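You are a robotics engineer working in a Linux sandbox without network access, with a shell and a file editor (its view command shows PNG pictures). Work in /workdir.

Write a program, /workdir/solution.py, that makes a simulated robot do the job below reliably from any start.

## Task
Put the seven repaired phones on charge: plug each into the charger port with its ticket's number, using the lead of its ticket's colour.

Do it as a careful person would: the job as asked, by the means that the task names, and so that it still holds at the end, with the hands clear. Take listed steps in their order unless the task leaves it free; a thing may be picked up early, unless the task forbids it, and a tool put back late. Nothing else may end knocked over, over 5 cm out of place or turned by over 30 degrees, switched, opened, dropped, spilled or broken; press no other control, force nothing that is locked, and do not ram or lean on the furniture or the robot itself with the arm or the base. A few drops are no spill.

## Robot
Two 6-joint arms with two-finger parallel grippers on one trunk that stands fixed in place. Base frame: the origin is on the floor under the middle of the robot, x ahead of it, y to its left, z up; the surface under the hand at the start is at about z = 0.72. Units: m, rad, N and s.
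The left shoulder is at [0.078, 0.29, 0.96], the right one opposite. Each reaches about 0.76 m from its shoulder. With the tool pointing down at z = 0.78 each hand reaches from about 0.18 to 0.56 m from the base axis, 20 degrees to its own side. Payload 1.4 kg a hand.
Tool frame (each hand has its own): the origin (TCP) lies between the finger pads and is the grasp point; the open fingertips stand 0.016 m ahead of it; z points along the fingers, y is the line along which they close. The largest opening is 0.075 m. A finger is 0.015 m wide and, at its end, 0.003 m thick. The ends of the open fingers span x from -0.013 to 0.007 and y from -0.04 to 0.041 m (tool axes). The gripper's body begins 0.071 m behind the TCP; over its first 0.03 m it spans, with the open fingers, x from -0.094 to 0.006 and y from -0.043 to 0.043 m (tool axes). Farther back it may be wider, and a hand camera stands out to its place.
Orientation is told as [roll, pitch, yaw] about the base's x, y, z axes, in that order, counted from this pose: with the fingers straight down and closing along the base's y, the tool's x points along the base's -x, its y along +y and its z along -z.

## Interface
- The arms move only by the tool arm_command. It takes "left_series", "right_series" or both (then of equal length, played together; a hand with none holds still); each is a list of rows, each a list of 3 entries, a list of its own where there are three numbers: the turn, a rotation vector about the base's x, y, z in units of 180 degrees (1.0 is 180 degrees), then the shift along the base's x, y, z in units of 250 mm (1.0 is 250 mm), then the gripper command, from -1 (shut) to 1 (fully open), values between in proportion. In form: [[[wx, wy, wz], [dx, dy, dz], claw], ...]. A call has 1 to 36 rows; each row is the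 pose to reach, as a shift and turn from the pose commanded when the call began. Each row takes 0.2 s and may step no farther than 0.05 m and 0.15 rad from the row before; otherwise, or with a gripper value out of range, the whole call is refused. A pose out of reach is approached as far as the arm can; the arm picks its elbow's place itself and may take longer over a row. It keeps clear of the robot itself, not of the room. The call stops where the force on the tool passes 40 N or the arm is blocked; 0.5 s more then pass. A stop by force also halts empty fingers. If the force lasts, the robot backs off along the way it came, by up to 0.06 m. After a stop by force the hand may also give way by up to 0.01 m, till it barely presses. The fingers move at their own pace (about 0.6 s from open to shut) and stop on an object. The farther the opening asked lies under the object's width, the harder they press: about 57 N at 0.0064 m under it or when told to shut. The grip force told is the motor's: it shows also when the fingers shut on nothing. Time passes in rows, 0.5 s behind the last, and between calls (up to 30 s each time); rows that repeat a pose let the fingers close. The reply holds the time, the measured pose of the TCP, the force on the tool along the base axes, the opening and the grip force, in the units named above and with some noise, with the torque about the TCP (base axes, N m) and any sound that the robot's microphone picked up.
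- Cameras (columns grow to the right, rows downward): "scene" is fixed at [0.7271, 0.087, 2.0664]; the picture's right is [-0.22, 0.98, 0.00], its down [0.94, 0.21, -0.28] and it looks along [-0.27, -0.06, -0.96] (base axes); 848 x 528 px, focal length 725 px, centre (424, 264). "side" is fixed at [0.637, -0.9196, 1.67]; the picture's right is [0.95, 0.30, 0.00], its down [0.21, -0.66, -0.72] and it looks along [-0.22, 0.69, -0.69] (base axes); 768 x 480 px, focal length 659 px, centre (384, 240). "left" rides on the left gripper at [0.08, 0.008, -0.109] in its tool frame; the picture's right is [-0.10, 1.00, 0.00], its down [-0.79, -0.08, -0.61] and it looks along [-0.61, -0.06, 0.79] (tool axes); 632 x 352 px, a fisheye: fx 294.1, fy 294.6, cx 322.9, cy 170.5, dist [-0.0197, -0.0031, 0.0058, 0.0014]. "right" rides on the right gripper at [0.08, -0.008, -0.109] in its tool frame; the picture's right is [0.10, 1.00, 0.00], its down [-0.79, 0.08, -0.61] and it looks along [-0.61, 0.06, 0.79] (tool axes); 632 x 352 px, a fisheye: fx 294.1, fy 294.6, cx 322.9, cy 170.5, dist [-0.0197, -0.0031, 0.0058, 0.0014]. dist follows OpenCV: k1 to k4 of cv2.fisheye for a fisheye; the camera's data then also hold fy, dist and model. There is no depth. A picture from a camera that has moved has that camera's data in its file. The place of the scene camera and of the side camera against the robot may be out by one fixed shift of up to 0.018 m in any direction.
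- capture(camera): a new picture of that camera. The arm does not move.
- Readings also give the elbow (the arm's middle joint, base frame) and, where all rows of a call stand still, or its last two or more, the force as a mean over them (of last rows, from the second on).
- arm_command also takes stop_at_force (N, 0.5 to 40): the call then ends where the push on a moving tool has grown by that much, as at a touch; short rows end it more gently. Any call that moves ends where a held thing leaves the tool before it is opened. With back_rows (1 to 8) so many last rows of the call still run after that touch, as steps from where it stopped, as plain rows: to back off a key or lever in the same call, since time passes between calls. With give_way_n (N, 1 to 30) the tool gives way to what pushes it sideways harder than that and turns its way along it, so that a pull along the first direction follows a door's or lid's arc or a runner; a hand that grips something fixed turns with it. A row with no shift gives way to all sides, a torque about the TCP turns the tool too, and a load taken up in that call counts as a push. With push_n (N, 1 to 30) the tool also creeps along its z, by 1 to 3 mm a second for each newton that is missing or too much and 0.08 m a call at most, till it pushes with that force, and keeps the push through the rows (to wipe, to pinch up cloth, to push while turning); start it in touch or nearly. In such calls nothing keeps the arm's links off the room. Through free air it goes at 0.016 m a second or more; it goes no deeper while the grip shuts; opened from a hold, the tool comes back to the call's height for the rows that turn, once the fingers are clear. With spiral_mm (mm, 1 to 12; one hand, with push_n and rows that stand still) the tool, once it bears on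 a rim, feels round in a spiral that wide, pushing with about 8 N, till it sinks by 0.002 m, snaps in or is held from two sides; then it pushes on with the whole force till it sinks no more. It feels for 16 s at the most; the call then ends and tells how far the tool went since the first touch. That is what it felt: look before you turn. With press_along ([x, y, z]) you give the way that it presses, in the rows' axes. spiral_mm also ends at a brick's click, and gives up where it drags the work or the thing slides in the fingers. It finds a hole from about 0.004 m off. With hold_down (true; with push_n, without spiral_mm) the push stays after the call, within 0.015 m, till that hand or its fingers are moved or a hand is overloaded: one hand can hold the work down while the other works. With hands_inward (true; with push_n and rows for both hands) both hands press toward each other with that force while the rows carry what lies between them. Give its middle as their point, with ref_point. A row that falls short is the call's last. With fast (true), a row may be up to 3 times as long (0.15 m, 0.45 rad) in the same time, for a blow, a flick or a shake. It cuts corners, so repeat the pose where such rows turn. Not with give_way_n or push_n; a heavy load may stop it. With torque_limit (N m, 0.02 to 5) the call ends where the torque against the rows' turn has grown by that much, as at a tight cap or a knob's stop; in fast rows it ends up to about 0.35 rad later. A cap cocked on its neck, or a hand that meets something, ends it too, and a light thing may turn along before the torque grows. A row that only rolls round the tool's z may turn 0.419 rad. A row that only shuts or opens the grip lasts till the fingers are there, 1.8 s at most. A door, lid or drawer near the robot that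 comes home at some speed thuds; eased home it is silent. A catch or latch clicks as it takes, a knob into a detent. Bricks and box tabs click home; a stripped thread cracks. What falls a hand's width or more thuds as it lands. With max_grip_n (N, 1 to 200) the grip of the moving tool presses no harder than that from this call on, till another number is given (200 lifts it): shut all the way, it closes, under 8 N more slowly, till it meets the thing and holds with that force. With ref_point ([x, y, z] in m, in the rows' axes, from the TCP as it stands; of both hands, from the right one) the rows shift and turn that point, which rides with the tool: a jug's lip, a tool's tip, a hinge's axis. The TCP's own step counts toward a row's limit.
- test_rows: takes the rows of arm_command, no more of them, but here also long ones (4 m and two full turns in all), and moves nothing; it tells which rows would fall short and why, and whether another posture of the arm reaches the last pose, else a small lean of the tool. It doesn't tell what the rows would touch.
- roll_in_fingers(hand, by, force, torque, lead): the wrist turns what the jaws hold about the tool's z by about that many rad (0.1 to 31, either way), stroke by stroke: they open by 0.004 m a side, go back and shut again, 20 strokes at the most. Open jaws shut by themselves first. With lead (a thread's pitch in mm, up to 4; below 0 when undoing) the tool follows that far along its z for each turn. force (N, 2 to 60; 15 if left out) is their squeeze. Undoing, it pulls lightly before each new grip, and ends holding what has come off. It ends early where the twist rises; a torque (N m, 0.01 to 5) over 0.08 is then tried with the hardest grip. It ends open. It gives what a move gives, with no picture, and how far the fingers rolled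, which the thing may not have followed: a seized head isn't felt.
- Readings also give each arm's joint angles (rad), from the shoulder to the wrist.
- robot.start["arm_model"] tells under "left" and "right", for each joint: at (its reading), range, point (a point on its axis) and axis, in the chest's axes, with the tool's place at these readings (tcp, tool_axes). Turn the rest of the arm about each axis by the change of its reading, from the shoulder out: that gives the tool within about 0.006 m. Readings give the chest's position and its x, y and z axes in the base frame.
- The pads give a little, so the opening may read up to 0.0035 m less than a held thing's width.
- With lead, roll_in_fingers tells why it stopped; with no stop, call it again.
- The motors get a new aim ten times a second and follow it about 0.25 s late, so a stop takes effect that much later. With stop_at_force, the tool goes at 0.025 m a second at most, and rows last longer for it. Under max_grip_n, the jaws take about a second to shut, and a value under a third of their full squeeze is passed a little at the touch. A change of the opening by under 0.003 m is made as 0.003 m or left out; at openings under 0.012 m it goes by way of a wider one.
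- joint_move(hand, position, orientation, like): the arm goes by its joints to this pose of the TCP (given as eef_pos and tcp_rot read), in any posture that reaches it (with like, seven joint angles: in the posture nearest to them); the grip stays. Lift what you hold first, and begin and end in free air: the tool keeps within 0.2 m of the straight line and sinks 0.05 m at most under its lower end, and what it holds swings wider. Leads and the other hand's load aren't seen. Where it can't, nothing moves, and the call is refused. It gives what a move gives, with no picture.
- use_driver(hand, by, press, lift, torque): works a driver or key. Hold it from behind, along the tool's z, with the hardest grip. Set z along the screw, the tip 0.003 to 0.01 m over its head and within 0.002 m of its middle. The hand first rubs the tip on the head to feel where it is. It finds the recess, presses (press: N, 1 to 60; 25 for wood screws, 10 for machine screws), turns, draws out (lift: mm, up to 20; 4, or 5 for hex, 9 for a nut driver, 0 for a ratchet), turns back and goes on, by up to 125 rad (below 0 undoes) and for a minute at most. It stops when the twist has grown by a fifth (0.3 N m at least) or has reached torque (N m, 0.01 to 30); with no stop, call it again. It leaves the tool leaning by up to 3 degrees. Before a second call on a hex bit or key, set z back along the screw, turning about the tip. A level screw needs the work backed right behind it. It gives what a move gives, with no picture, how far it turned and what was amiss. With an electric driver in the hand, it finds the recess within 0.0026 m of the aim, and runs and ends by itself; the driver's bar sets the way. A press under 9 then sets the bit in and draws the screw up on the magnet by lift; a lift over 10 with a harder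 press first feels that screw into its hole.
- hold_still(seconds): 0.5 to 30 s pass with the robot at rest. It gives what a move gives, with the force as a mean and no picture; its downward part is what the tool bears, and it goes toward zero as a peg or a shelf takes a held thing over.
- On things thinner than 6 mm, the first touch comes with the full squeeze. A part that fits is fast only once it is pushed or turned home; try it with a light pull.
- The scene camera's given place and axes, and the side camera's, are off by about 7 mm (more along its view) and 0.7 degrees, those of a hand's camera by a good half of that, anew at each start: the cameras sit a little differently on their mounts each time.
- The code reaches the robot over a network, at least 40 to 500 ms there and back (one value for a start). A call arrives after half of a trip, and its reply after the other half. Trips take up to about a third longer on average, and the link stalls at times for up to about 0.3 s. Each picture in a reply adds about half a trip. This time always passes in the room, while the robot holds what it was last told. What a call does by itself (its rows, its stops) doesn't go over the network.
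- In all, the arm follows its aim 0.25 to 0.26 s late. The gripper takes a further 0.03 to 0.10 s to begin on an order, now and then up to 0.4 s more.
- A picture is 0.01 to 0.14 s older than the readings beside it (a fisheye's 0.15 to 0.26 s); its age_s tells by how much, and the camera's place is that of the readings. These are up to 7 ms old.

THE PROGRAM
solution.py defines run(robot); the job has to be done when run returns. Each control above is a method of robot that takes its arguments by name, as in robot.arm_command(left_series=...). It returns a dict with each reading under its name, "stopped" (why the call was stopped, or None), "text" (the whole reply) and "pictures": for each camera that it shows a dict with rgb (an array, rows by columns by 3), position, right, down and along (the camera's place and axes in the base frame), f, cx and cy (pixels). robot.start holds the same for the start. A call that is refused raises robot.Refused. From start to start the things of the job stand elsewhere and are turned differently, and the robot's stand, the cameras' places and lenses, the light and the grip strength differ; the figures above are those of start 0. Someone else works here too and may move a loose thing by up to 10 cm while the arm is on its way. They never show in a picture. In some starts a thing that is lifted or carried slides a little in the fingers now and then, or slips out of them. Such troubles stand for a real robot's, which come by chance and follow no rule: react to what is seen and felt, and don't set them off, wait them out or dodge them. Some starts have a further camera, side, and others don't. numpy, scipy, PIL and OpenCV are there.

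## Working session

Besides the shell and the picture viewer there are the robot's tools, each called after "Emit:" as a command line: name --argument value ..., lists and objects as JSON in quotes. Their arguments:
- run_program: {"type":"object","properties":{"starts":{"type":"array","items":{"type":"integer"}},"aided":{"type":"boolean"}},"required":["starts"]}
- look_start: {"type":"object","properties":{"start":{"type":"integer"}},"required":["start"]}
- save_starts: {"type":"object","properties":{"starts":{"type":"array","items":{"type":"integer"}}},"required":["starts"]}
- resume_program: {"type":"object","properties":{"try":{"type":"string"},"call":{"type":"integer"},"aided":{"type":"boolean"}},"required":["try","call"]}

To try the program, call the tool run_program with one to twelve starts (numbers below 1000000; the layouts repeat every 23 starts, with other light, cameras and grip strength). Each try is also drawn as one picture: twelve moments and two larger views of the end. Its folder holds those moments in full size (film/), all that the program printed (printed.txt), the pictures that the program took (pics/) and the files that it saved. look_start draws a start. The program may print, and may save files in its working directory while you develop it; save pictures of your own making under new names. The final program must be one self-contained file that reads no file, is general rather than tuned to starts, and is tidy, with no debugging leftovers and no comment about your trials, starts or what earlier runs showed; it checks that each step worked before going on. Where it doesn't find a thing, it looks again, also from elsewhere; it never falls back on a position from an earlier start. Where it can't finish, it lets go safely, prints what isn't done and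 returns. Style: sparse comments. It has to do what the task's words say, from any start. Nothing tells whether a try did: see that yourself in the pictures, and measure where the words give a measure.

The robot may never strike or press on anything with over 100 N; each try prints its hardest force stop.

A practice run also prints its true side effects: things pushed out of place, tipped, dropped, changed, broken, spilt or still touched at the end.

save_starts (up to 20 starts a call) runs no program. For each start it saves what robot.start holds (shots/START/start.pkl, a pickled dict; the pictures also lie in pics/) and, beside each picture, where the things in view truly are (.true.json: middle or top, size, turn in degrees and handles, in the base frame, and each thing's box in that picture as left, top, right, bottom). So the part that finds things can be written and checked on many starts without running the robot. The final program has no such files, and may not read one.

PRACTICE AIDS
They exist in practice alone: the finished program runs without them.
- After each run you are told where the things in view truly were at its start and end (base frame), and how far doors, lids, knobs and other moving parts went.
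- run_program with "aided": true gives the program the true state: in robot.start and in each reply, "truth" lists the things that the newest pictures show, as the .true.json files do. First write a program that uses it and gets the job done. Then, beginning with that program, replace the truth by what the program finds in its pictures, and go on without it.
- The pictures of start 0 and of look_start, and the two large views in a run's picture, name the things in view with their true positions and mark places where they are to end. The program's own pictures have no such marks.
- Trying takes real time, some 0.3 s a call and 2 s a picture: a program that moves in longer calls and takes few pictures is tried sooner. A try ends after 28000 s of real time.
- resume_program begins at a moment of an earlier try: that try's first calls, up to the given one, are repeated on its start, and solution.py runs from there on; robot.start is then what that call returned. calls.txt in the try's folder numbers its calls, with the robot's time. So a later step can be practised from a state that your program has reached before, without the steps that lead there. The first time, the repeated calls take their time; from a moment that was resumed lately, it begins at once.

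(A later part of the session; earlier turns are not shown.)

```bash
cd /workdir; cat src/d_arm.py src/e_plan.py
```

```text
# ---------------------------------------------------------------- arms

JOINTS = [0, 1, 3, 4, 5, 6]
STIFFNESS = np.array([80, 80, 80, 10, 10, 10.0])
DOWN = np.diag([-1.0, 1.0, -1.0])
FULL_OPENING = 0.075
GENTLE, FIRM = 15, 200
BODY_FRONT, BODY_TOP = 0.203, 0.895
RANGES = {'left': (-0.26, 0.47), 'right': (-0.45, 0.30)}


class Trouble(Exception):
    """A step that didn't work and may be tried again."""


def hand(x, y, z, yaw=0.0, lean=25):
    """A tool pose with the fingers leaning forward by `lean` degrees."""
    return frame((x, y, z), turn(Z * yaw) @ turn(-Y * np.radians(lean)) @ DOWN)


def camera_pose(picture):
    return frame(picture['position'], squared(np.transpose([picture[k] for k in ('right', 'down', 'along')])))


class Chain:
    def __init__(self, model, chest):
        self.home, self.limits, points, axes = (np.array(model[k])[JOINTS] for k in ('at', 'range', 'point', 'axis'))
        self.points, self.axes = points + chest, axes / norm(axes, axis=1, keepdims=True)
        self.tool = frame(np.add(model['tcp'], chest), squared(model['tool_axes']).T)

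    def forward(self, joints):
        pose, axes, points = np.eye(4), [], []
        for axis, point, spin in zip(self.axes, self.points, turn(self.axes * (joints - self.home)[:, None])):
            axes.append(pose[:3, :3] @ axis)
            points.append(apply(pose, point))
            pose = pose @ frame(point - spin @ point, spin)
        pose = pose @ self.tool
        return pose, np.c_[axes, np.cross(axes, pose[:3, 3] - points)].T

    def room(self, joints):
        return min((joints - self.limits[:, 0]).min(), (self.limits[:, 1] - joints).min(), joints[2] - 0.35)

    def inverse(self, goal, joints=None):
        joints = self.home if joints is None else joints
        for _ in range(25):
            pose, jacobian = self.forward(joints)
            error = gap(goal, pose)
            if abs(error).max() < 2e-5:
                break
            step = np.linalg.solve(jacobian.T @ jacobian + 1e-5 * np.eye(6), jacobian.T @ error)
            joints = joints + step * min(1, 0.4 / abs(step).max())
        return joints, norm(error)


class Calibration:
    """Kalman filter for the rack's place and for each arm's joint offsets."""

    def __init__(self):
        self.state = np.zeros(28)
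        self.variance = np.diag(np.r_[0.3, 0.3, 0.004, 0.3, ([0.03] * 6 + [0.004] * 3 + [0.002] * 3) * 2] ** 2)
        self.state[0] = 0.5

    def parts(self, side, state=None):
        state = self.state if state is None else state
        own = state[4:16] if side == 'left' else state[16:]
        return flat(state[0], state[1], TABLE_HEIGHT + state[2], state[3]), own[:6], nudged(np.eye(4), own[6:])

    @property
    def rack(self):
        return self.parts('left')[0]

    def tool(self, arm, state=None):
        rack, offsets, wrist = self.parts(arm.side, state)
        return inv(rack) @ arm.chain.forward(arm.joints + offsets)[0] @ arm.model_error @ wrist

    def update(self, arm, fit):
        noise = inv(fit.information) + np.diag(np.repeat([0.004, 0.0015], 3) ** 2)
        state = self.state
        for _ in range(3):
            camera = self.tool(arm, state) @ arm.mount
            slope = np.array([gap(self.tool(arm, state + d) @ arm.mount, camera) for d in 1e-5 * np.eye(28)]).T / 1e-5
            gain = self.variance @ slope.T @ inv(slope @ self.variance @ slope.T + noise)
            state = self.state + gain @ (gap(fit.pose, camera) + slope @ (state - self.state))
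        self.state, self.variance = state, self.variance - gain @ slope @ self.variance


class Arm:
    def __init__(self, robot, side, calibration):
        self.robot, self.side, self.calibration, self.range = robot, side, calibration, RANGES[side]
        self.chain = Chain(robot.start['arm_model'][side], np.array(robot.start['chest position']))
        self.read(robot.start)
        picture = robot.start['pictures'][side]
        self.lens = Lens(picture)
        self.given_mount = self.mount = inv(self.reading) @ camera_pose(picture)
        self.backdrop = grey_of(picture['rgb'])
        self.commanded, self.correction = self.reading, np.zeros(6)
        self.claw, self.squeeze, self.held, self.overreach, self.popped = 1.0, FIRM, None, 1 * MM, False

    def read(self, reply):
        value = lambda name: np.array(reply[self.side + '_' + name])
        self.reading = frame(value('eef_pos'), Rotation.from_euler('xyz', value('tcp_rot')).as_matrix() @ DOWN)
        self.force = value('ft_force')  #D
        self.joints, self.opening = value('joint angles')[JOINTS], float(value('gripper_width'))

    @property
    def model_error(self):
        return inv(self.chain.forward(self.joints)[0]) @ self.reading

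    @property
    def pose(self):
        """Where the tool truly is, in the rack's frame."""
        return nudged(self.calibration.tool(self), self.correction)

    def solve(self, goal):
        """The joint angles for a pose, and how far in rad they stay from their ends; below 0 if it's out of reach."""
        rack, offsets, wrist = self.calibration.parts(self.side)
        joints, miss = self.chain.inverse(rack @ nudged(goal, -self.correction) @ inv(self.model_error @ wrist))
        return joints - offsets, -1.0 if miss > 1e-3 else self.chain.room(joints - offsets)

    def can_reach(self, goal, margin=0.05):
        """Whether the joints allow the pose, clear of the robot's body and of the other, parked hand."""
        x, _, z = apply(self.calibration.rack @ goal, [self.mount[:3, 3], (0.03, 0, 0.02)]).T
        inward = SIDES[self.side] * (goal[1, 3] - self.range[self.side == 'right'])
        return all((x > BODY_FRONT) | (z > BODY_TOP)) and inward > 0 and self.solve(goal)[1] > margin

    def aim_for(self, goal, force=None, at=None):
        """The aim under which the soft joints bring the tool to `goal` while it pushes with `force`."""
        joints, room = self.solve(goal)
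        if room < -0.1:
            raise Trouble('the %s arm cannot reach there' % self.side)
        if force is not None:
            axes = self.calibration.rack[:3, :3]
            load = np.r_[axes @ np.cross(goal[:3, :3] @ at, force), axes @ force]
            joints = joints + self.chain.forward(joints)[1].T @ load / STIFFNESS
        return joints

    def play(self, aims, stride=0.03, rest=2, ease=1):
        """Goes through joint angles, smoothed over `ease` rows; tells whether it was stopped, and what was heard."""
        error, forward = self.model_error, lambda joints: self.chain.forward(joints)[0]
        path = [self.chain.inverse(self.commanded @ inv(error), self.joints)[0]]
        for aim in aims:
            probes = [forward(joints) for joints in np.linspace(path[-1], aim, 5)]
            longest = max(max(norm(step[3:]) / stride, norm(step[:3]) / 0.12) for step in map(gap, probes[1:], probes))
            path += list(np.linspace(path[-1], aim, int(4 * longest) + 2)[1:])
        path = path[:1] * (ease - 1) + path[1:] + path[-1:] * (rest + ease - 1)
        path, heard = [forward(np.mean(path[k:k + ease], 0)) @ error for k in range(len(path) - ease + 1)], ''
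        while path:
            steps = [gap(pose, self.commanded) for pose in path[:36]]
            rows = [[list(step[:3] / np.pi), list(step[3:] / 0.25), self.claw] for step in steps]
            reply = self.robot.arm_command(**{self.side + '_series': rows}, max_grip_n=self.squeeze)
            self.read(reply)
            heard += ' '.join(line for line in reply['text'].splitlines() if line.startswith('heard'))
            self.popped |= 'pop' in heard
            if 'heard' in reply['text']: note(*[line for line in reply['text'].splitlines() if line.startswith('heard')])  #D
            if reply['stopped'] or 'out of reach' in reply['text']:
                self.commanded = self.reading
                note('STOP', self.side, str(reply['stopped'])[:150], [line[:160] for line in reply['text'].splitlines() if 'reach' in line])  #D
                return True, heard
            self.commanded, path = path[:36][-1], path[36:]
        return False, heard

    def move(self, *goals, **pace):
        stopped, _ = self.play([self.aim_for(goal) for goal in goals], **pace)
        if stopped:
            raise Trouble('the %s arm was stopped on its way' % self.side)
        self.commanded = nudged(self.commanded, 0.5 * gap(self.reading, self.commanded))

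    def set_jaws(self, opening):
        self.claw = float(np.clip(2 * opening / FULL_OPENING - 1, -1, 1))

    def work_jaws(self, opening):
        self.set_jaws(opening)
        self.squeeze = FIRM if opening else GENTLE
        self.play([], rest=5)

    def picture(self):
        picture = self.robot.capture(camera=self.side)['pictures'][self.side]
        self.reading = camera_pose(picture) @ inv(self.given_mount)
        if self.opening > FULL_OPENING - MM:
            self.backdrop = np.maximum(self.backdrop, grey_of(picture['rgb']))
        return picture['rgb']

    def find_mount(self):
        """Places the camera on the hand by the open fingers, which stay dark in every picture."""
        fit = fit_edges(self.lens, self.backdrop, self.given_mount, finger_edges(FULL_OPENING), (0.005, 0.004),
                        (22, 16, 12, 8, 5, 4, 3, 2, 2))
        note('mount', self.side, fit.share, gap(fit.pose, self.given_mount) * 1e3)  #D
        if fit.share > 0.6:
            self.mount = fit.pose


# ---------------------------------------------------------------- grips and routes

TRAVEL_HEIGHT, CARRY_HEIGHT, HANGING_HEIGHT = 0.085, 0.05, 0.545
HIGH_FRONT, HIGH_ACROSS, HIGH_SIDES = 0.35, 0.15, (-0.43, 0.47)
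LEAD_SPAN = 0.40
RESTING_X, SPACING = -0.085, 0.044
DESCENT = ((-0.063, 1, 0.545), (-0.063, 1, 0.42), (-0.128, 1, 0.33), (-0.143, 0.6, 0.22), (-0.113, 0.15, 0.11))
ASIDE = {NARROW: 0.047, WIDE: -0.047}
ROOM_SIDES = (-0.50, 0.53)
WORKING_LEAN, LEANS = 25, (25, 12, 0, -10)
INSET = 3 * MM

Grip = namedtuple('Grip', 'arm lean backwards')


def tip_of(kind):
    return X * (kind.length / 2 + kind.shell)


def seated_pose(port, kind):
    return frame(port - X * kind.length / 2)


def fingertip_height(tool):
    return apply(tool, [FINGER_TIP, FINGER_FRONT[0]])[:, 2].min()


def grip_pose(place, kind, grip, along=0.0, lift=0.0):
    """The tool pose whose fingertips stand `lift` over the table at the rear of a plug that lies at `place`."""
    tool = hand(0, 0, 0, lean=grip.lean)
    shift = X * (INSET + along - kind.length / 2 - apply(tool, FINGER_TIP)[0]) + Z * (lift - fingertip_height(tool))
    return flat(*place[:2, 3], 0, heading(place) + np.pi * grip.backwards) @ shifted(tool, shift)


def clear_of_room(tool):
    corners = np.vstack([FINGER_BACK, FINGER_FRONT + Y * FINGER_BACK]) + Y * 0.012
    x, y, z = apply(tool, np.vstack([corners, corners * [1, -1, 1], (0.09, 0, -0.11), (0, 0, -0.2)])).T
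    top = np.where(abs(y) < CHARGER[1, 1] + 0.01, CHARGER[1, 2], TICKET_Z) + 4 * MM
    return not ((x > -2 * MM) & (z < top)).any() and ROOM_SIDES[0] < y.min() and y.max() < ROOM_SIDES[1]


def can_work_at(arm, tool):
    return clear_of_room(tool) and arm.can_reach(tool) and arm.can_reach(shifted(tool, Z * 0.05))


def grips(arms, thing, leans=LEANS, directions=(False, True)):
    """The grips by which a plug or a strand can be taken from the table, the best first."""
    for backwards, lean, arm in itertools.product(directions, leans, arms):
        if can_work_at(arm, grip_pose(thing.pose, thing.kind, Grip(arm, lean, backwards))):
            yield Grip(arm, lean, backwards)


def opening_for(view, plug, grip):
    """How much of other leads the fingertips would meet beside the plug, and the opening with which that is least."""
    foot = flat(*plug.pose[:2, 3], 0, heading(plug.pose) + np.pi * grip.backwards)
    xs, options = (INSET - plug.kind.length / 2) / MM + np.arange(-2, 12), []
    for spare in (14, 8):
        half = (plug.kind.width / MM + spare) / 2
        under, between = half + np.arange(-1, 5), np.arange(-half, half + 1)
        clutter = view.clutter(foot, xs, np.r_[under, -under]) + view.clutter(foot, xs, between, plug.colour)
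        options.append((clutter - 0.003 * spare, 2 * half * MM))
    note('clutter', np.array(options)[:, 0] * 100)  #D
    return min(options)


def grip_at_port(arm, kind, port):
    tool = grip_pose(seated_pose(port, kind), kind, Grip(arm, WORKING_LEAN, False))
    return shifted(tool, Z * (port[2] - kind.height / 2))


def can_insert(arm, kind, port):
    tool = grip_at_port(arm, kind, port)
    return arm.can_reach(shifted(tool, X * 0.015)) and arm.can_reach(shifted(tool, Z * 0.04 - X * 0.04))


def centred(pose):
    """A held plug's pose in the tool's frame; the jaws centre it and square it to themselves."""
    x, y = pose[:3, 0] * [1, 0, 1], Y * np.sign(pose[1, 1])
    return frame(pose[:3, 3] * [1, 0, 1], squared(np.c_[x, y, np.cross(x, y)]))


def aloft(arm, tool, z):
    """A tool pose taken up to height z: the higher it is, the more the hand levels out and turns along its arm."""
    side, (x, y) = SIDES[arm.side], tool[:2, 3]
    base_x, base_y, _ = apply(arm.calibration.rack, tool[:3, 3])
    yaw = np.arctan2(-tool[0, 1], tool[1, 1])
    lean = np.degrees(np.arctan2(tool[:2, 2] @ [np.cos(yaw), np.sin(yaw)], -tool[2, 2]))
    x += max(0, HIGH_FRONT - base_x) * ramp(z, 0.05, 0.2)
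    y += (np.clip(y, *HIGH_SIDES) - y + side * max(0, -HIGH_ACROSS - side * base_y)) * ramp(z, 0.05, 0.3)
    share, across = ramp(z, 0.05, 0.5), ramp(-side * base_y, -0.03, HIGH_ACROSS)
    return hand(x, y, z, yaw - share * (yaw + 0.7 * side * across), lean + share * (87 + 8 * across - lean))


def ascent(arm):
    """The way straight up, till the whole lead hangs free of the others."""
    start = arm.pose
    return [aloft(arm, shifted(start, X * share * (DESCENT[0][0] - start[0, 3])), z)
            for share, z in np.linspace((0, start[2, 3]), (1, HANGING_HEIGHT), 8)[1:]]


def descent(arm, spot, aside):
    """The way down to a spot by which the hanging end lands beside it, with the bight behind them both."""
    places = [(apply(spot, (x - spot[0, 3], share * aside, 0)), z) for x, share, z in DESCENT]
    return [aloft(arm, frame(place, spot[:3, :3]) @ inv(arm.held.pose), z) for place, z in places]


def arch(arm, goal, anchor, top):
    """Poses that carry a plug high enough for its lead to clear the others, without tugging the far end."""
    start = arm.pose @ arm.held.pose
    way, route = gap(goal, start), []
    for share in np.linspace(0, 1, 7):
        pose = nudged(start, share * way)
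        if 0 < share < 1 and abs(way[4]) > 0.1:
            pose[0, 3] = min(pose[0, 3], -0.1)
        free = np.sqrt(max((LEAD_SPAN - 0.04) ** 2 - norm(pose[:2, 3] - anchor) ** 2, 0))
        route.append(aloft(arm, pose @ inv(arm.held.pose), max(CARRY_HEIGHT + 0.015, min(free, abs(way[4]), top))))
    return route + [shifted(goal, Z * max(0, CARRY_HEIGHT - goal[2, 3])) @ inv(arm.held.pose)]


# ---------------------------------------------------------------- what to move next

LANES = np.arange(-0.40, 0.43, 0.01)
BEAM, STEP_COST, MOST_DETOURS = 300, 1.0, 2
BIGHTS_FROM, FRONT_SPREAD, BACK_SPREAD = -0.15, (-0.028, 0.022), (-0.075, 0.02)

Lie = namedtuple('Lie', 'lane low high back_low back_high loose')


def twin(key):
    return key[0], NARROW if key[1] is WIDE else WIDE


def closeness(distance, scale):
    return np.exp(-(distance / scale) ** 2)


def laid(lane, loose):
    """How a lead lies that is let down in a lane."""
    return Lie(lane, *(lane + spread for spread in FRONT_SPREAD + BACK_SPREAD), loose)


def crowding(lies, lanes, for_good=False):
    """How much these leads are in the way of laying another one down in each lane.

    One that stays there should cover no loose lead, nor one that will be finished before it."""
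    lane, low, high, back_low, back_high, loose = np.array(lies).T[:, :, None]
    own = laid(lanes, True)
    front = np.maximum(np.maximum(low - own.high, own.low - high), 0)
    back = np.maximum(back_low - own.back_high, own.back_low - back_high)
    cost = 3 * closeness(front, 0.017) + ramp(-back, -0.02, 0.035) * np.where(loose, 1.4 if for_good else 0.5, 0.1)
    inner = (loose == 0) & (lane * lanes > 0) & (abs(lane) < abs(lanes))
    return (cost + 1.4 * for_good * inner * closeness(lane - lanes, 0.11)).sum(0)


def can_hang(arm, lane, slack=0.0):
    """Whether the arm can hold a lead up over this lane."""
    across = -SIDES[arm.side] * (lane + arm.calibration.rack[1, 3])
    return (across < HIGH_ACROSS - 0.03 + slack) & (SIDES[arm.side] * (lane - arm.range[arm.side == 'right']) > 0)


class Bench:
    """Where the plugs are and where they belong. A plug's key is its colour and kind."""

    def __init__(self, arms):
        self.arms = arms
        self.ports, self.inserters, self.loose, self.seated, self.pulled_out = {}, {}, {}, set(), set()
        self.traces, self.detours, self.used_spots = {}, Counter(), defaultdict(list)

    def assign(self, key, port):
        """Notes a plug's port and the arms that can put it in, the handier one first."""
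        arms = sorted(self.arms, key=lambda arm: -SIDES[arm.side] * (port[1] + arm.calibration.rack[1, 3]))
        self.ports[key], self.inserters[key] = port, [arm for arm in arms if can_insert(arm, key[1], port)] or arms[:1]

    def place(self, key):
        return self.loose[key].pose[:2, 3] if key in self.loose else self.ports[key][:2]

    def loose_keys(self, colour):
        return [(colour, kind) for kind in (NARROW, WIDE) if (colour, kind) not in self.seated]

    def guess(self, key, place):
        self.seated.discard(key)
        self.loose[key] = Plug(*key, flat(min(place[0], -0.05), place[1], key[1].height / 2), 9.0, 0.0)

    def seat(self, key):
        self.seated.add(key)
        del self.loose[key]

    def home(self, colour):
        """The lane in which a lead lies when its narrow plug is in its phone."""
        return self.ports[colour, NARROW][1] + SPACING / 2

    def beside(self, key):
        """The clear lane for a plug whose twin is seated."""
        return self.ports[twin(key)][1] + SPACING * np.sign(ASIDE[twin(key)[1]])

    def lie(self, colour):
        ends, loose = np.array([self.place((colour, kind)) for kind in KINDS]), len(self.loose_keys(colour)) == 2
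        usual = laid(ends[:, 1].mean() if loose else self.home(colour), loose)
        x, y = (self.traces.get(colour, ends) if loose else ends).T
        front = np.r_[y[x > BIGHTS_FROM], ends[:, 1] - 6 * MM, ends[:, 1] + 6 * MM]
        back = y[x <= BIGHTS_FROM] if (x <= BIGHTS_FROM).sum() > 30 else usual[3:5]
        return Lie(usual.lane, min(front), max(front), min(back), max(back), loose)

    def free_lanes(self, others, arms):
        """The lanes that these arms serve and that are freer than those next to them, the freest first."""
        cost = np.where(np.any([can_hang(arm, LANES) for arm in arms], 0), crowding(others, LANES), np.inf)
        best = (cost <= np.r_[np.inf, cost[:-1]]) & (cost < np.r_[cost[1:], np.inf])
        return sorted(zip(cost[best], LANES[best]))

    def lanes_for(self, colour, lie, others, may_detour):
        """Where a loose lead may go next, with the cost: to its phone, or aside for now."""
        here, home = lie.lane, self.home(colour)
        arms = [arm for arm in self.arms if can_hang(arm, here, 0.04)]
        lanes = [(cost, lane) for cost, lane in self.free_lanes(others, arms) if abs(lane - here) > 0.04][:4 * may_detour]
        if len(arms) == 2 or any(arm in self.inserters[colour, NARROW] and can_hang(arm, home) for arm in arms):
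            return lanes + [(crowding(others, home, True)[0], home)]
        shared = LANES[can_hang(self.arms[0], LANES) & can_hang(self.arms[1], LANES)]
        return lanes + [min(zip(crowding(others, shared), shared))]

    def next_shift(self, reluctance):
        """The lead to move next and its lane.

        A lead that is plugged in at both ends would cover loose plugs, so each is first brought to its phone.
        This is the first step of the cheapest way to do so that a beam search finds."""
        left = lambda lies: [k for k, lie in enumerate(lies) if lie.loose and COLOURS[k] in reluctance]
        beam = [(0, (), tuple(map(self.lie, COLOURS)))]
        while left(beam[0][2]):
            plans = {lies: (cost, steps, lies) for cost, steps, lies in beam if not left(lies)}
            for cost, steps, lies in beam:
                for k in left(lies):
                    colour = COLOURS[k]
                    may_detour = self.detours[colour] + sum(step[0] == colour for step in steps) < MOST_DETOURS
                    for price, lane in self.lanes_for(colour, lies[k], lies[:k] + lies[k + 1:], may_detour):
                        after = lies[:k] + (laid(lane, lane != self.home(colour)),) + lies[k + 1:]
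                        price += cost + STEP_COST + reluctance[colour] * (not steps)
                        if after not in plans or price < plans[after][0]:
                            plans[after] = price, steps + ((colour, lane),), after
            beam = sorted(plans.values(), key=lambda plan: plan[0] + STEP_COST * len(left(plan[2])))[:BEAM]
        self.whole = beam[0]  #D
        return beam[0][1][0]

    def resting_spots(self, arm, wish, taker=None):
        """Poses near the wish in which the arm might lay the held plug down for the taker, with their cost."""
        key, (low, high) = arm.held[:2], arm.range
        if taker:
            grip, side = Grip(taker, WORKING_LEAN, False), SIDES[taker.side]
            edge = next((y for y in LANES[::side] if all(
                can_work_at(taker, grip_pose(flat(RESTING_X + 0.02, y, 0, yaw), key[1], grip)) for yaw in (0, 0.9 * side))), 0)
            low, high = (max(low, edge), high) if side > 0 else (low, min(high, edge))
        wish, other = np.clip(wish, low, high), self.place(twin(key))
        shunned = np.array([self.place(k) for k in self.ports if k != key])
        spots = []
        for x, y in itertools.product(RESTING_X + np.arange(-7, 4) * 0.01, wish + np.arange(-15, 16) * 0.01):
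            if low <= y <= high:
                crowd = closeness(norm((shunned - [x, y]) * [0.6, 1], axis=1), 0.022).sum()
                stale = sum(closeness(norm(spot - [x, y]), 0.025) for spot in self.used_spots[key])
                stretch = max(0, norm([x, y] - other) - LEAD_SPAN)
                spots.append((abs(y - wish) + 0.7 * abs(x - RESTING_X) + 0.5 * crowd + 0.025 * stale + 10 * stretch, x, y))
        # A plug that is laid well to the side of its seated twin keeps its place best when it points away from it.
        slant = np.clip(4 * (wish - other[1]), -0.4, 0.4) * (twin(key) in self.seated and abs(wish - other[1]) > 0.06)
        for yaw in (slant, 0, 0.6, -0.6, 1.2, -1.2, 1.7, -1.7, 2.3, -2.3):
            poses = [(cost, flat(x, y, key[1].height / 2, yaw)) for cost, x, y in sorted(spots)]
            if any(can_work_at(arm, pose @ inv(arm.held.pose)) for _, pose in poses[:60:4]):
                return poses
        raise Trouble('there is no place to lay it')


def clearest(spots, arm, views=()):
    """The best of the spots that the arm can reach. The held lead hides each spot from one of the views at most."""
    patch = np.arange(-26, 32, 2), np.arange(-20, 21, 2)
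    clutter = lambda pose: min((view.clutter(pose, *patch) for view in views), default=0)
    for _, pose in sorted(spots, key=lambda spot: spot[0] + 1.5 * clutter(spot[1])):
        if can_work_at(arm, pose @ inv(arm.held.pose)):
            return pose
    raise Trouble('there is no place to lay it')
```

```bash
cd /workdir; cat src/f_insert.py; sed -n 1,330p src/g_job.py
```

```text
# ---------------------------------------------------------------- pushing a plug in

FLEX = 0.33 * MM
STANDOFF = 0.022
AIMS = [(0, 0), (0, -0.7), (0.8, 0), (-0.8, 0), (0, 1), (0, -2)]


class Missed(Trouble):
    """The plug didn't go in and is back in front of its port."""


class Insertion:
    """Brings the tip of the held plug into a port by feel, through the arm's soft joints."""

    def __init__(self, arm, port):
        self.arm, self.port, self.kind = arm, port, arm.held.kind
        self.tip = apply(arm.held.pose, tip_of(self.kind))
        self.trim, self.clicked = np.zeros(3), False

    def tool_at(self, offset):
        return frame(self.port + offset - tip_of(self.kind)) @ inv(self.arm.held.pose)

    @property
    def offset(self):
        return apply(self.arm.pose, self.tip) - self.port

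    def withdraw(self, rise=0.0):
        here = self.offset * [1, 1, 0] + Z * (self.offset[2] + rise)
        self.arm.move(self.tool_at(here), self.tool_at(here * Z - X * STANDOFF), self.tool_at(-X * STANDOFF), stride=0.008)

    def press(self, centre, steps):
        """Each step is a shift ahead and a shift up from the centre, in mm, and a push in N; tells the depth."""
        aims = [self.arm.aim_for(self.tool_at(centre + self.trim + X * (x * MM + push * FLEX) + Z * z * MM),
                                 X * push, self.tip) for x, z, push in steps]
        stopped, heard = self.arm.play(aims)
        self.clicked |= 'snap' in heard
        depth, _, height = self.offset
        if not self.clicked and self.arm.opening < self.kind.width - 4 * MM:
            raise Trouble('it left the fingers')
        over = depth > self.kind.shell + MM and height > 3.5 * MM
        if not self.clicked and (stopped or over or depth > self.kind.shell + 11 * MM):
            note('astray', self.offset)  #D
            self.withdraw(0.015 * over)
            raise Missed('it jammed or slid past its port')
        return depth

    def steer(self, aim, gain):
        self.trim += gain * np.clip(aim - self.offset, -3 * MM, 3 * MM) * [0, 1, 1]

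    def run(self):
        self.press(np.zeros(3), [(x, 0, 0) for x in (-16, -11, -7, -4)])
        note('near', self.offset)  #D
        self.steer(np.zeros(3), 0.8)
        face = self.press(np.zeros(3), [(-2, 0, 0), (0, 0, 1), (1, 0, 2)])
        note('touch', self.offset)  #D
        self.steer(np.zeros(3), 0.4)
        for y, z in AIMS:
            aim = np.array([min(face, 4 * MM), y * MM, z * MM + np.clip(0.5 * (face - 1.0 * MM), -2 * MM, 1.5 * MM)])
            sweep = [(0, z, 2.5) for z in (0, 2.5, 5, 5, 2.5, 0, -2.5, -5, -5, -2, 1, 2.5, 0)]
            pulse = [(1, 0, 5), (2, 0, 8), (2, 0, 10), (2, 0, 10), (2, 0, 10), (1, 0, 5), (0, 0, 2)]
            depth = self.press(aim, [(-4, 0, 0), (-4, 0, 0), (-2, 0, 0)] + sweep + pulse)
            note('try', aim, self.offset, self.trim)  #D
            if self.clicked or depth > min(face, 1.8 * MM) + 1.2 * MM:
                if self.push_home(face):
                    return
            else:
                face = min(face, depth)
            self.steer(aim, 0.5)
        self.withdraw()
        raise Missed('it would not go into its port')

    def push_home(self, face):
        """Pushes ever harder, rocking the plug a little, till it clicks."""
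        for push, rock in ((15, 0), (18, 0), (21, 3), (24, 3)):
            if self.clicked:
                break
            shares = ((1, 0, 0.3), (2, 0, 0.55), (3, 1, 0.8), (4, 1, 1), (4, -1, 1), (4, -1, 1), (3, 0, 0.7),
                      (2, 0, 0.4), (1, 0, 0.1))
            depth = self.press(self.offset, [(x, z * rock, share * push) for x, z, share in shares])
            note('push', push, self.offset)  #D
            if depth < face + 2 * MM:
                break
        return self.clicked


# ---------------------------------------------------------------- looking and moving about

LOOKOUTS = ((-0.07, 0.25, 0.21, 25), (-0.19, 0.30, 0.17, 15), (-0.19, 0.09, 0.17, 15))
FURTHER_LOOKOUTS = ((-0.12, 0.04, 0.15, 0), (-0.12, 0.18, 0.15, 0), (-0.12, 0.33, 0.15, 0),
                    (-0.2, 0.33, 0.2, -12), (-0.2, 0.1, 0.2, -12))
PARKING = {'left': 0.47, 'right': -0.43}
SEATED_WITHIN = 4 * MM


class Observer:
    """Moves the hands about and keeps the bench up to date with what their cameras show."""

    def __init__(self, robot):
        self.calibration = Calibration()
        self.arms = [Arm(robot, side, self.calibration) for side in SIDES]
        self.bench = Bench(self.arms)
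        self.edges, self.disturbed = rack_edges([0] * 7), False

    def make_way(self, arm):
        for other in self.arms:
            park = hand(0.26, self.calibration.rack[1, 3] + PARKING[other.side], 0.98, lean=10)
            if other is not arm and norm(gap(park, other.reading)[3:]) > 0.03:
                way = shifted(other.reading, Z * max(0, 0.86 - other.reading[2, 3])), park
                other.play([other.chain.inverse(pose)[0] for pose in way], 0.04, rest=0)

    def follow(self, arm, route, goal, **pace):
        """To the goal by way of the route, as far as that is within reach and clear of the robot's body."""
        cameras = [apply(self.calibration.rack @ pose, arm.mount[:3, 3]) for pose in route]
        route = [shifted(pose, X * max(0, BODY_FRONT - x) * (z < BODY_TOP)) for pose, (x, _, z) in zip(route, cameras)]
        arm.move(*(pose for pose in route if arm.solve(pose)[1] > 0), goal, **pace)

    def travel(self, arm, goal, height=TRAVEL_HEIGHT, **pace):
        start, end = (shifted(pose, Z * max(0, height - pose[2, 3])) for pose in (arm.pose, goal))
        way = gap(end, start)
        shares = np.linspace(0, 1, 7) if norm(way[3:5]) > 0.03 else []
        self.follow(arm, [nudged(start, share * way) for share in shares], goal, **pace)

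    def look(self, arm):
        rgb, fingers = arm.picture(), finger_mask(arm.lens, arm.mount, arm.opening)
        hidden, expected = grown(fingers, 3), self.calibration.tool(arm) @ arm.mount
        bare = np.ones(len(self.edges.points), bool)
        for key in self.bench.seated:
            bare &= norm(self.edges.points - self.bench.ports[key], axis=1) > 0.015
        edges = Edges(*(column[bare] for column in self.edges))
        for spread, reach in (((0.008, 0.003), 6), ((0.03, 0.01), 16)):
            fit = track_rack(arm.lens, grey_of(rgb), expected, edges, hidden, spread, reach)
            if fit.share > 0.5:
                self.calibration.update(arm, fit)
                arm.correction = gap(fit.pose @ inv(arm.mount), self.calibration.tool(arm))
                break
        view = View(arm.lens, rgb, arm.pose @ arm.mount, fingers)
        note('look', arm.side, fit.matched, fit.share, gap(fit.pose, expected) * 1e3, view=view, arm=arm)  #D
        return view

    def look_from(self, arm, x, y, z, lean):
        """A view from about there, or from as near as the arm gets."""
        self.make_way(arm)
        y = np.clip(y, arm.range[0] + 0.02, arm.range[1] - 0.02)
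        poses = [hand(x + ahead, y, z, lean=lean) for ahead in np.arange(0, 0.15, 0.02)]
        arm.set_jaws(FULL_OPENING)
        with suppress(Trouble):
            self.travel(arm, next(filter(arm.can_reach, poses), poses[0]))
        return self.look(arm)

    def look_out(self, arm, lookout):
        x, y, z, lean = lookout
        return self.look_from(arm, x, 0.03 + SIDES[arm.side] * y, z, lean)

    def arm_for(self, y):
        return self.arms[bool(y + self.calibration.rack[1, 3] < 0)]

    def look_at_bights(self, y):
        return self.look_from(self.arm_for(y), -0.24, y, 0.17, -15)

    def look_down_on(self, point):
        return self.look_from(self.arm_for(point[1]), min(point[0], 0) - 0.04, point[1], 0.11, 0)

    def locate_rack(self):
        for arm in self.arms:
            for x, y, z in ((0.38, 0.19, 0.93), (0.33, 0.12, 0.97), (0.43, 0.26, 0.95)):
                arm.play([arm.chain.inverse(hand(x, y * SIDES[arm.side], z))[0]])
                grey = grey_of(arm.picture())
                arm.find_mount()
                hidden = grown(finger_mask(arm.lens, arm.mount, arm.opening), 3)
                fit = find_rack(arm.lens, grey, arm.reading @ arm.mount, self.edges, hidden)
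                note('rack', fit.matched, fit.share)  #D
                if fit.matched > 100 and fit.share > 0.65:
                    self.calibration.update(arm, fit)
                    break
            else:
                raise Trouble('the rack was not found')

    def look_round(self):
        views = []
        for arm in self.arms:
            views += [self.look_out(arm, lookout) for lookout in LOOKOUTS]
            views += [self.look_at_bights(y) for y in (0.12, 0.33, -0.08, -0.28) if self.arm_for(y) is arm]
        return views

    def survey(self):
        views, tickets = self.look_round(), []
        for arm in self.arms:
            arm.find_mount()
        for slot in range(7):
            ticket = self.read_ticket(slot, views, tickets)
            tickets.append(ticket)
            self.bench.assign((ticket.colour, WIDE), charger_port(ticket.number))
            self.bench.assign((ticket.colour, NARROW), phone_port(slot))
        note('tickets', [(t.colour, int(t.number)) for t in tickets], 'rack', self.calibration.rack[:2, 3])  #D
        self.edges = rack_edges([ticket.skew for ticket in tickets])
        self.note_leads(views)

    def note_leads(self, views):
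        """Updates how all leads lie, and searches for the plugs of loose leads that the views don't show."""
        bench, missing = self.bench, []
        for colour in COLOURS:
            seen, keys = self.note_plugs(colour, views), bench.loose_keys(colour)
            if len(keys) == 2:
                bench.traces[colour] = trace(colour, views)
                missing += [key for key in keys if key[1] not in seen]
        for key in missing:
            if key not in bench.loose:
                bench.guess(key, bench.place(twin(key)))
        for key in missing:
            self.search(key, 4)
        self.disturbed = False

    def read_ticket(self, slot, views, others):
        for x, z in ((-0.04, 0.15), (-0.08, 0.12), (-0.02, 0.19), (None, None)):
            readings = [ticket for ticket in (read_ticket(view, slot) for view in views) if ticket and all(
                ticket.colour != other.colour and ticket.number != other.number for other in others)]
            if readings:
                return max(readings, key=lambda ticket: ticket.clarity)
            if x is not None:
                views = [self.look_from(self.arm_for(PHONE_Y[slot]), x, PHONE_Y[slot], z, WORKING_LEAN)]
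        raise Trouble('a ticket could not be read')

    def sightings(self, colour, views):
        """The places where something like a loose plug of this colour shows, each with its fits and their weights."""
        bench, places = self.bench, []
        taken = [seated_pose(bench.ports[key], key[1])[:3, 3] for key in bench.seated if key[0] == colour]
        taken += [(arm.pose @ arm.held.pose)[:3, 3] for arm in self.arms if arm.held]
        for view in views:
            for fits in view.plugs(colour):
                best = min(fits, key=lambda plug: plug.misfit)
                point = best.pose[:3, 3]
                ray = view.pose[:3, 3] - point
                if (best.seen < 0.45 or ray[2] < 0.33 * norm(ray)
                        or any(norm(np.cross(seat - point, ray)) < 0.022 * norm(ray) for seat in taken)
                        or colour == 'white' and (ray[2] < 0.5 * norm(ray) or apply(self.calibration.rack, point)[0] < BODY_FRONT)):
                    continue
                place = next((place for place in places if norm(place[0][1][0].pose[:3, 3] - point) < 0.015), None)
                if place is None:
                    places.append(place := [])
                place.append((best.seen / (ray @ ray), fits))
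        return places

    def note_plugs(self, colour, views, leeway=0.04, reach=np.inf):
        """Updates where this lead's loose plugs lie; tells the kinds that were seen.

        A poor fit, as of a tilted plug, counts only within `leeway` of where that plug last was,
        and a good one within `reach`."""
        keys = [key for key in self.bench.loose_keys(colour) if not any(arm.held and arm.held[:2] == key for arm in self.arms)]
        places = self.sightings(colour, views) if keys else []
        merit, best = np.zeros((len(places), len(keys))), {}
        for (i, place), (k, key) in itertools.product(enumerate(places), enumerate(keys)):
            fits = [(weight * np.exp(-10 * fits[key[1] is NARROW].misfit), fits[key[1] is NARROW]) for weight, fits in place]
            best[i, k] = plug = max(fits, key=lambda fit: fit[0])[1]
            moved = norm(plug.pose[:2, 3] - self.bench.place(key))
            if plug.misfit < (0.55 if moved < leeway else 0.2) and moved < reach:
                merit[i, k] = sum(fit[0] for fit in fits) * (1 + closeness(moved, 0.03))
        seen = [best[pair] for pair in zip(*linear_sum_assignment(-merit)) if merit[pair] > 0]
        for plug in seen:
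            self.bench.loose[plug[:2]] = plug
            note('plug', colour, plug.kind.name, plug.pose[:2, 3], np.degrees(heading(plug.pose)), plug.misfit, plug.seen, len(places))  #D
        return [plug.kind for plug in seen]

    def search(self, key, looks):
        """Looks for a plug from more and more places, the nearest first; tells whether it was found."""
        (colour, kind), last = key, self.bench.place(key)
        lookouts = sorted(itertools.product(self.arms, LOOKOUTS + FURTHER_LOOKOUTS),
                          key=lambda item: abs(SIDES[item[0].side] * item[1][1] - last[1]))
        views = [self.look_down_on(last)]
        for arm, lookout in lookouts[:looks]:
            if kind in self.note_plugs(colour, views[-1:]):
                return True
            views.append(self.look_out(arm, lookout))
        return kind in self.note_plugs(colour, views, leeway=0.3)

    def how_far_out(self, view, key):
        """How far a plug stands out from its seat, with its phone if that was drawn along; infinite if it isn't there."""
        home = seated_pose(self.bench.ports[key], key[1])
        fit = lambda back: view.fit_plug(*key, shifted(home, -X * back), ((X * MM,), ()), close=True)
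        good = lambda plug: plug.misfit < 0.35 and plug.seen > 0.35
        plug = fit(0)
        if not good(plug) or home[0, 3] - plug.pose[0, 3] > SEATED_WITHIN:
            backs = np.arange(0, 0.045 if key[1] is NARROW else 0.015, 0.009)
            plug = min(map(fit, backs), key=lambda plug: (not good(plug), plug.misfit))
        note('seat', key[0], key[1].name, gap(plug.pose, home)[3:], plug.misfit, plug.seen)  #D
        return home[0, 3] - plug.pose[0, 3] if good(plug) else np.inf


# ---------------------------------------------------------------- handling one plug

SEEMING_TILT = np.radians(2.5)


class Handler(Observer):
    """Picks plugs up, carries them, lays them down and plugs them in."""

    def take(self, key, arms, careful):
        """Lifts a plug off the table; tells the arm, whether the plug sits fit for its port and whether a lead crossed it."""
        options = lambda: grips(arms, self.bench.loose[key], directions=(False,) if careful else (False, True))
        for _ in range(3):
            grip = next(options(), None)
            if grip is None:
                self.search(key, 2)
                if not any(options()):
                    raise Trouble('it lies out of reach')
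            elif found := self.approach(key, grip):
                view, plug, crossed = found
                clutter, opening = opening_for(view, plug, grip)
                if careful and clutter > 0.1:
                    raise Trouble('a lead lies in the way')
                self.close_on(grip, plug, opening)
                if not 4.6 * MM < grip.arm.opening < WIDE.width + 0.8 * MM:
                    raise Trouble('the fingers did not close on it alone')
                return grip.arm, self.take_up(plug, grip, crossed), crossed
        raise Trouble('it could not be made out')

    def approach(self, key, grip):
        """Brings the open fingers over a plug and looks at it closely; tells nothing if it doesn't lie as planned."""
        (colour, kind), arm = key, grip.arm
        note('== pick', colour, kind.name, arm.side, grip.lean, grip.backwards, True)  #D
        planned = self.bench.loose[key].pose
        self.make_way(arm)
        arm.set_jaws(kind.width + 14 * MM)
        hovers = [grip_pose(planned, kind, grip, along, 0.05) for along in (-0.03, -0.015, 0)]
        self.travel(arm, next(filter(arm.can_reach, hovers), hovers[-1]))
        overview = self.look(arm)
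        if kind not in self.note_plugs(colour, [overview], reach=0.15):
            if not self.search(key, 4):
                raise Trouble('it was not found')
            return None
        pose = self.bench.loose[key].pose
        pose = pose @ flat(0, 0, 0, np.pi * (pose[:3, 0] @ planned[:3, 0] < -0.85))
        change = gap(pose, planned)
        if norm(change[3:]) > 0.035 or abs(change[2]) > 0.5 or not can_work_at(arm, grip_pose(pose, kind, grip)):
            return None
        self.travel(arm, grip_pose(pose, kind, grip, lift=0.018), 0.05)
        view = self.look(arm)
        plug, reverse = (view.fit_plug(colour, kind, pose @ flat(0, 0, 0, yaw), close=True) for yaw in (0, np.pi))
        crossed = max(view.crossed(plug), overview.crossed(self.bench.loose[key]))
        if plug.misfit > 0.2:
            on_edge = kind._replace(width=kind.height, height=kind.width)
            upright = view.fit_plug(colour, on_edge, shifted(pose, Z * (kind.width - kind.height) / 2), close=True)
            if upright.misfit < 0.5 * plug.misfit:
                plug, crossed = upright._replace(kind=kind), view.crossed(upright)
                note('upright')  #D
        note('close', plug.misfit, reverse.misfit, plug.seen, 'crossed', crossed)  #D
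        if plug.misfit > min(0.55, 1.5 * reverse.misfit + 0.02):
            self.bench.loose[key] = min(plug, reverse, key=lambda fit: fit.misfit)
            return None
        return view, plug, crossed > 12

    def close_on(self, grip, thing, opening):
        arm = grip.arm
        if abs(opening - arm.opening) > 3 * MM:
            arm.work_jaws(opening)
        sag = arm.force[2], round((arm.commanded - arm.reading)[2, 3] * 2e3, 1)  #D
        arm.play([arm.aim_for(grip_pose(thing.pose, thing.kind, grip, -arm.overreach, -3 * MM))], stride=0.006)
        note('down', gap(arm.pose, grip_pose(thing.pose, thing.kind, grip)) * 1e3, 'F', arm.force[2], 'sag', sag)  #D
        arm.work_jaws(0)
        note('width', arm.opening * 1e3)  #D

    def take_up(self, plug, grip, crossed):
        """Measures how the plug sits in the fingers and lifts it; tells whether it sits fit for its port."""
        arm, kind = grip.arm, plug.kind
        lying = centred(inv(arm.pose) @ plug.pose)
        view = self.look(arm)
        height, guess = fingertip_height(arm.pose), arm.pose @ lying
        guess = flat(*guess[:2, 3], kind.height / 2 + (height if height < 1.8 * MM else 0), heading(guess))
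        plug = view.fit_plug(plug.colour, kind, guess, ((guess[:3, 0] * MM,), ()), close=True)
        inset = apply(inv(plug.pose) @ arm.pose, FINGER_TIP)[0] + kind.length / 2
        arm.held = plug._replace(pose=centred(inv(arm.pose) @ (plug.pose if plug.misfit < 0.35 else guess)))
        note('held', height * 1e3, inset * 1e3, gap(plug.pose, guess)[3:], plug.misfit, plug.seen, arm.overreach * 1e3)  #D
        square = grip[1:] == (WORKING_LEAN, False) and plug.misfit < 0.35 and abs(arm.opening - kind.width) < 1.3 * MM
        arm.overreach = np.clip(arm.overreach + 0.5 * square * (inset - INSET), -2 * MM, 5 * MM)
        fit = square and -3 * MM < inset < (6.2 if kind is WIDE else 9) * MM
        arm.squeeze = FIRM if fit and not crossed else GENTLE
        self.lift(arm, -0.035 * crossed * guess[:3, 0])
        arm.squeeze = FIRM if fit else GENTLE
        return fit

    def lift(self, arm, draw):
        """Draws what is held out from under other leads, then raises it."""
        route = [pose for pose in (shifted(arm.pose, Z * 3 * MM + draw * share) for share in (0, 0.5, 1))
                 if can_work_at(arm, pose)] or [arm.pose]
        arm.move(*route, shifted(route[-1], Z * (CARRY_HEIGHT - route[-1][2, 3])), stride=0.012, rest=0)

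    def take_by_cable(self, key, skip):
        """Takes a lead by its cable, near a plug that can't be gripped; tells the arm."""
        colour, kind = key
        point = apply(self.bench.loose[key].pose, -0.03 * X)[:2]
        anchors = [self.bench.ports[twin(key)]] if twin(key) in self.bench.seated else []
        strands = [strand for strand in self.look_down_on(point).strands(colour, point)
                   if all(norm(strand.pose[:3, 3] - anchor) > 0.11 for anchor in anchors)]
        arms = sorted(self.arms, key=lambda arm: arm is not self.arm_for(point[1]))
        choices = ((strand, grip) for strand in strands[3 * skip:] or strands for grip in grips(arms, strand, (12, 0, -10, 25)))
        strand, grip = next(choices, (None, None))
        if strand is None:
            self.search(key, 16)
            raise Trouble('no bare stretch of its cable was found')
        arm = grip.arm
        note('== cable', colour, kind.name, arm.side, grip.lean, grip.backwards, strand.pose[:2, 3], strand.distance, len(strands))  #D
        self.make_way(arm)
        arm.set_jaws(14 * MM)
        self.travel(arm, grip_pose(strand.pose, CABLE, grip, lift=0.03))
        changes = [gap(seen.pose, strand.pose) for seen in self.look(arm).strands(colour, strand.pose[:2, 3])]
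        change = min(changes, key=lambda change: norm(change[3:]), default=np.ones(6))
        if norm(change[3:]) < 0.02:
            strand = strand._replace(pose=nudged(strand.pose, np.r_[0, 0, np.arctan(np.tan(change[2])), change[3:]]))
        self.close_on(grip, strand, 14 * MM)
        if not 0.5 * MM < arm.opening < 7.5 * MM:
            raise Trouble('the fingers did not close on its cable alone')
        end = strand.pose @ flat(np.clip(strand.distance + 0.03, 0.03, 0.06), 0, 1.5 * MM)
        arm.held = Plug(colour, kind, inv(arm.pose) @ end, 0.0, 0.0)
        self.lift(arm, -0.045 * end[:3, 0])
```

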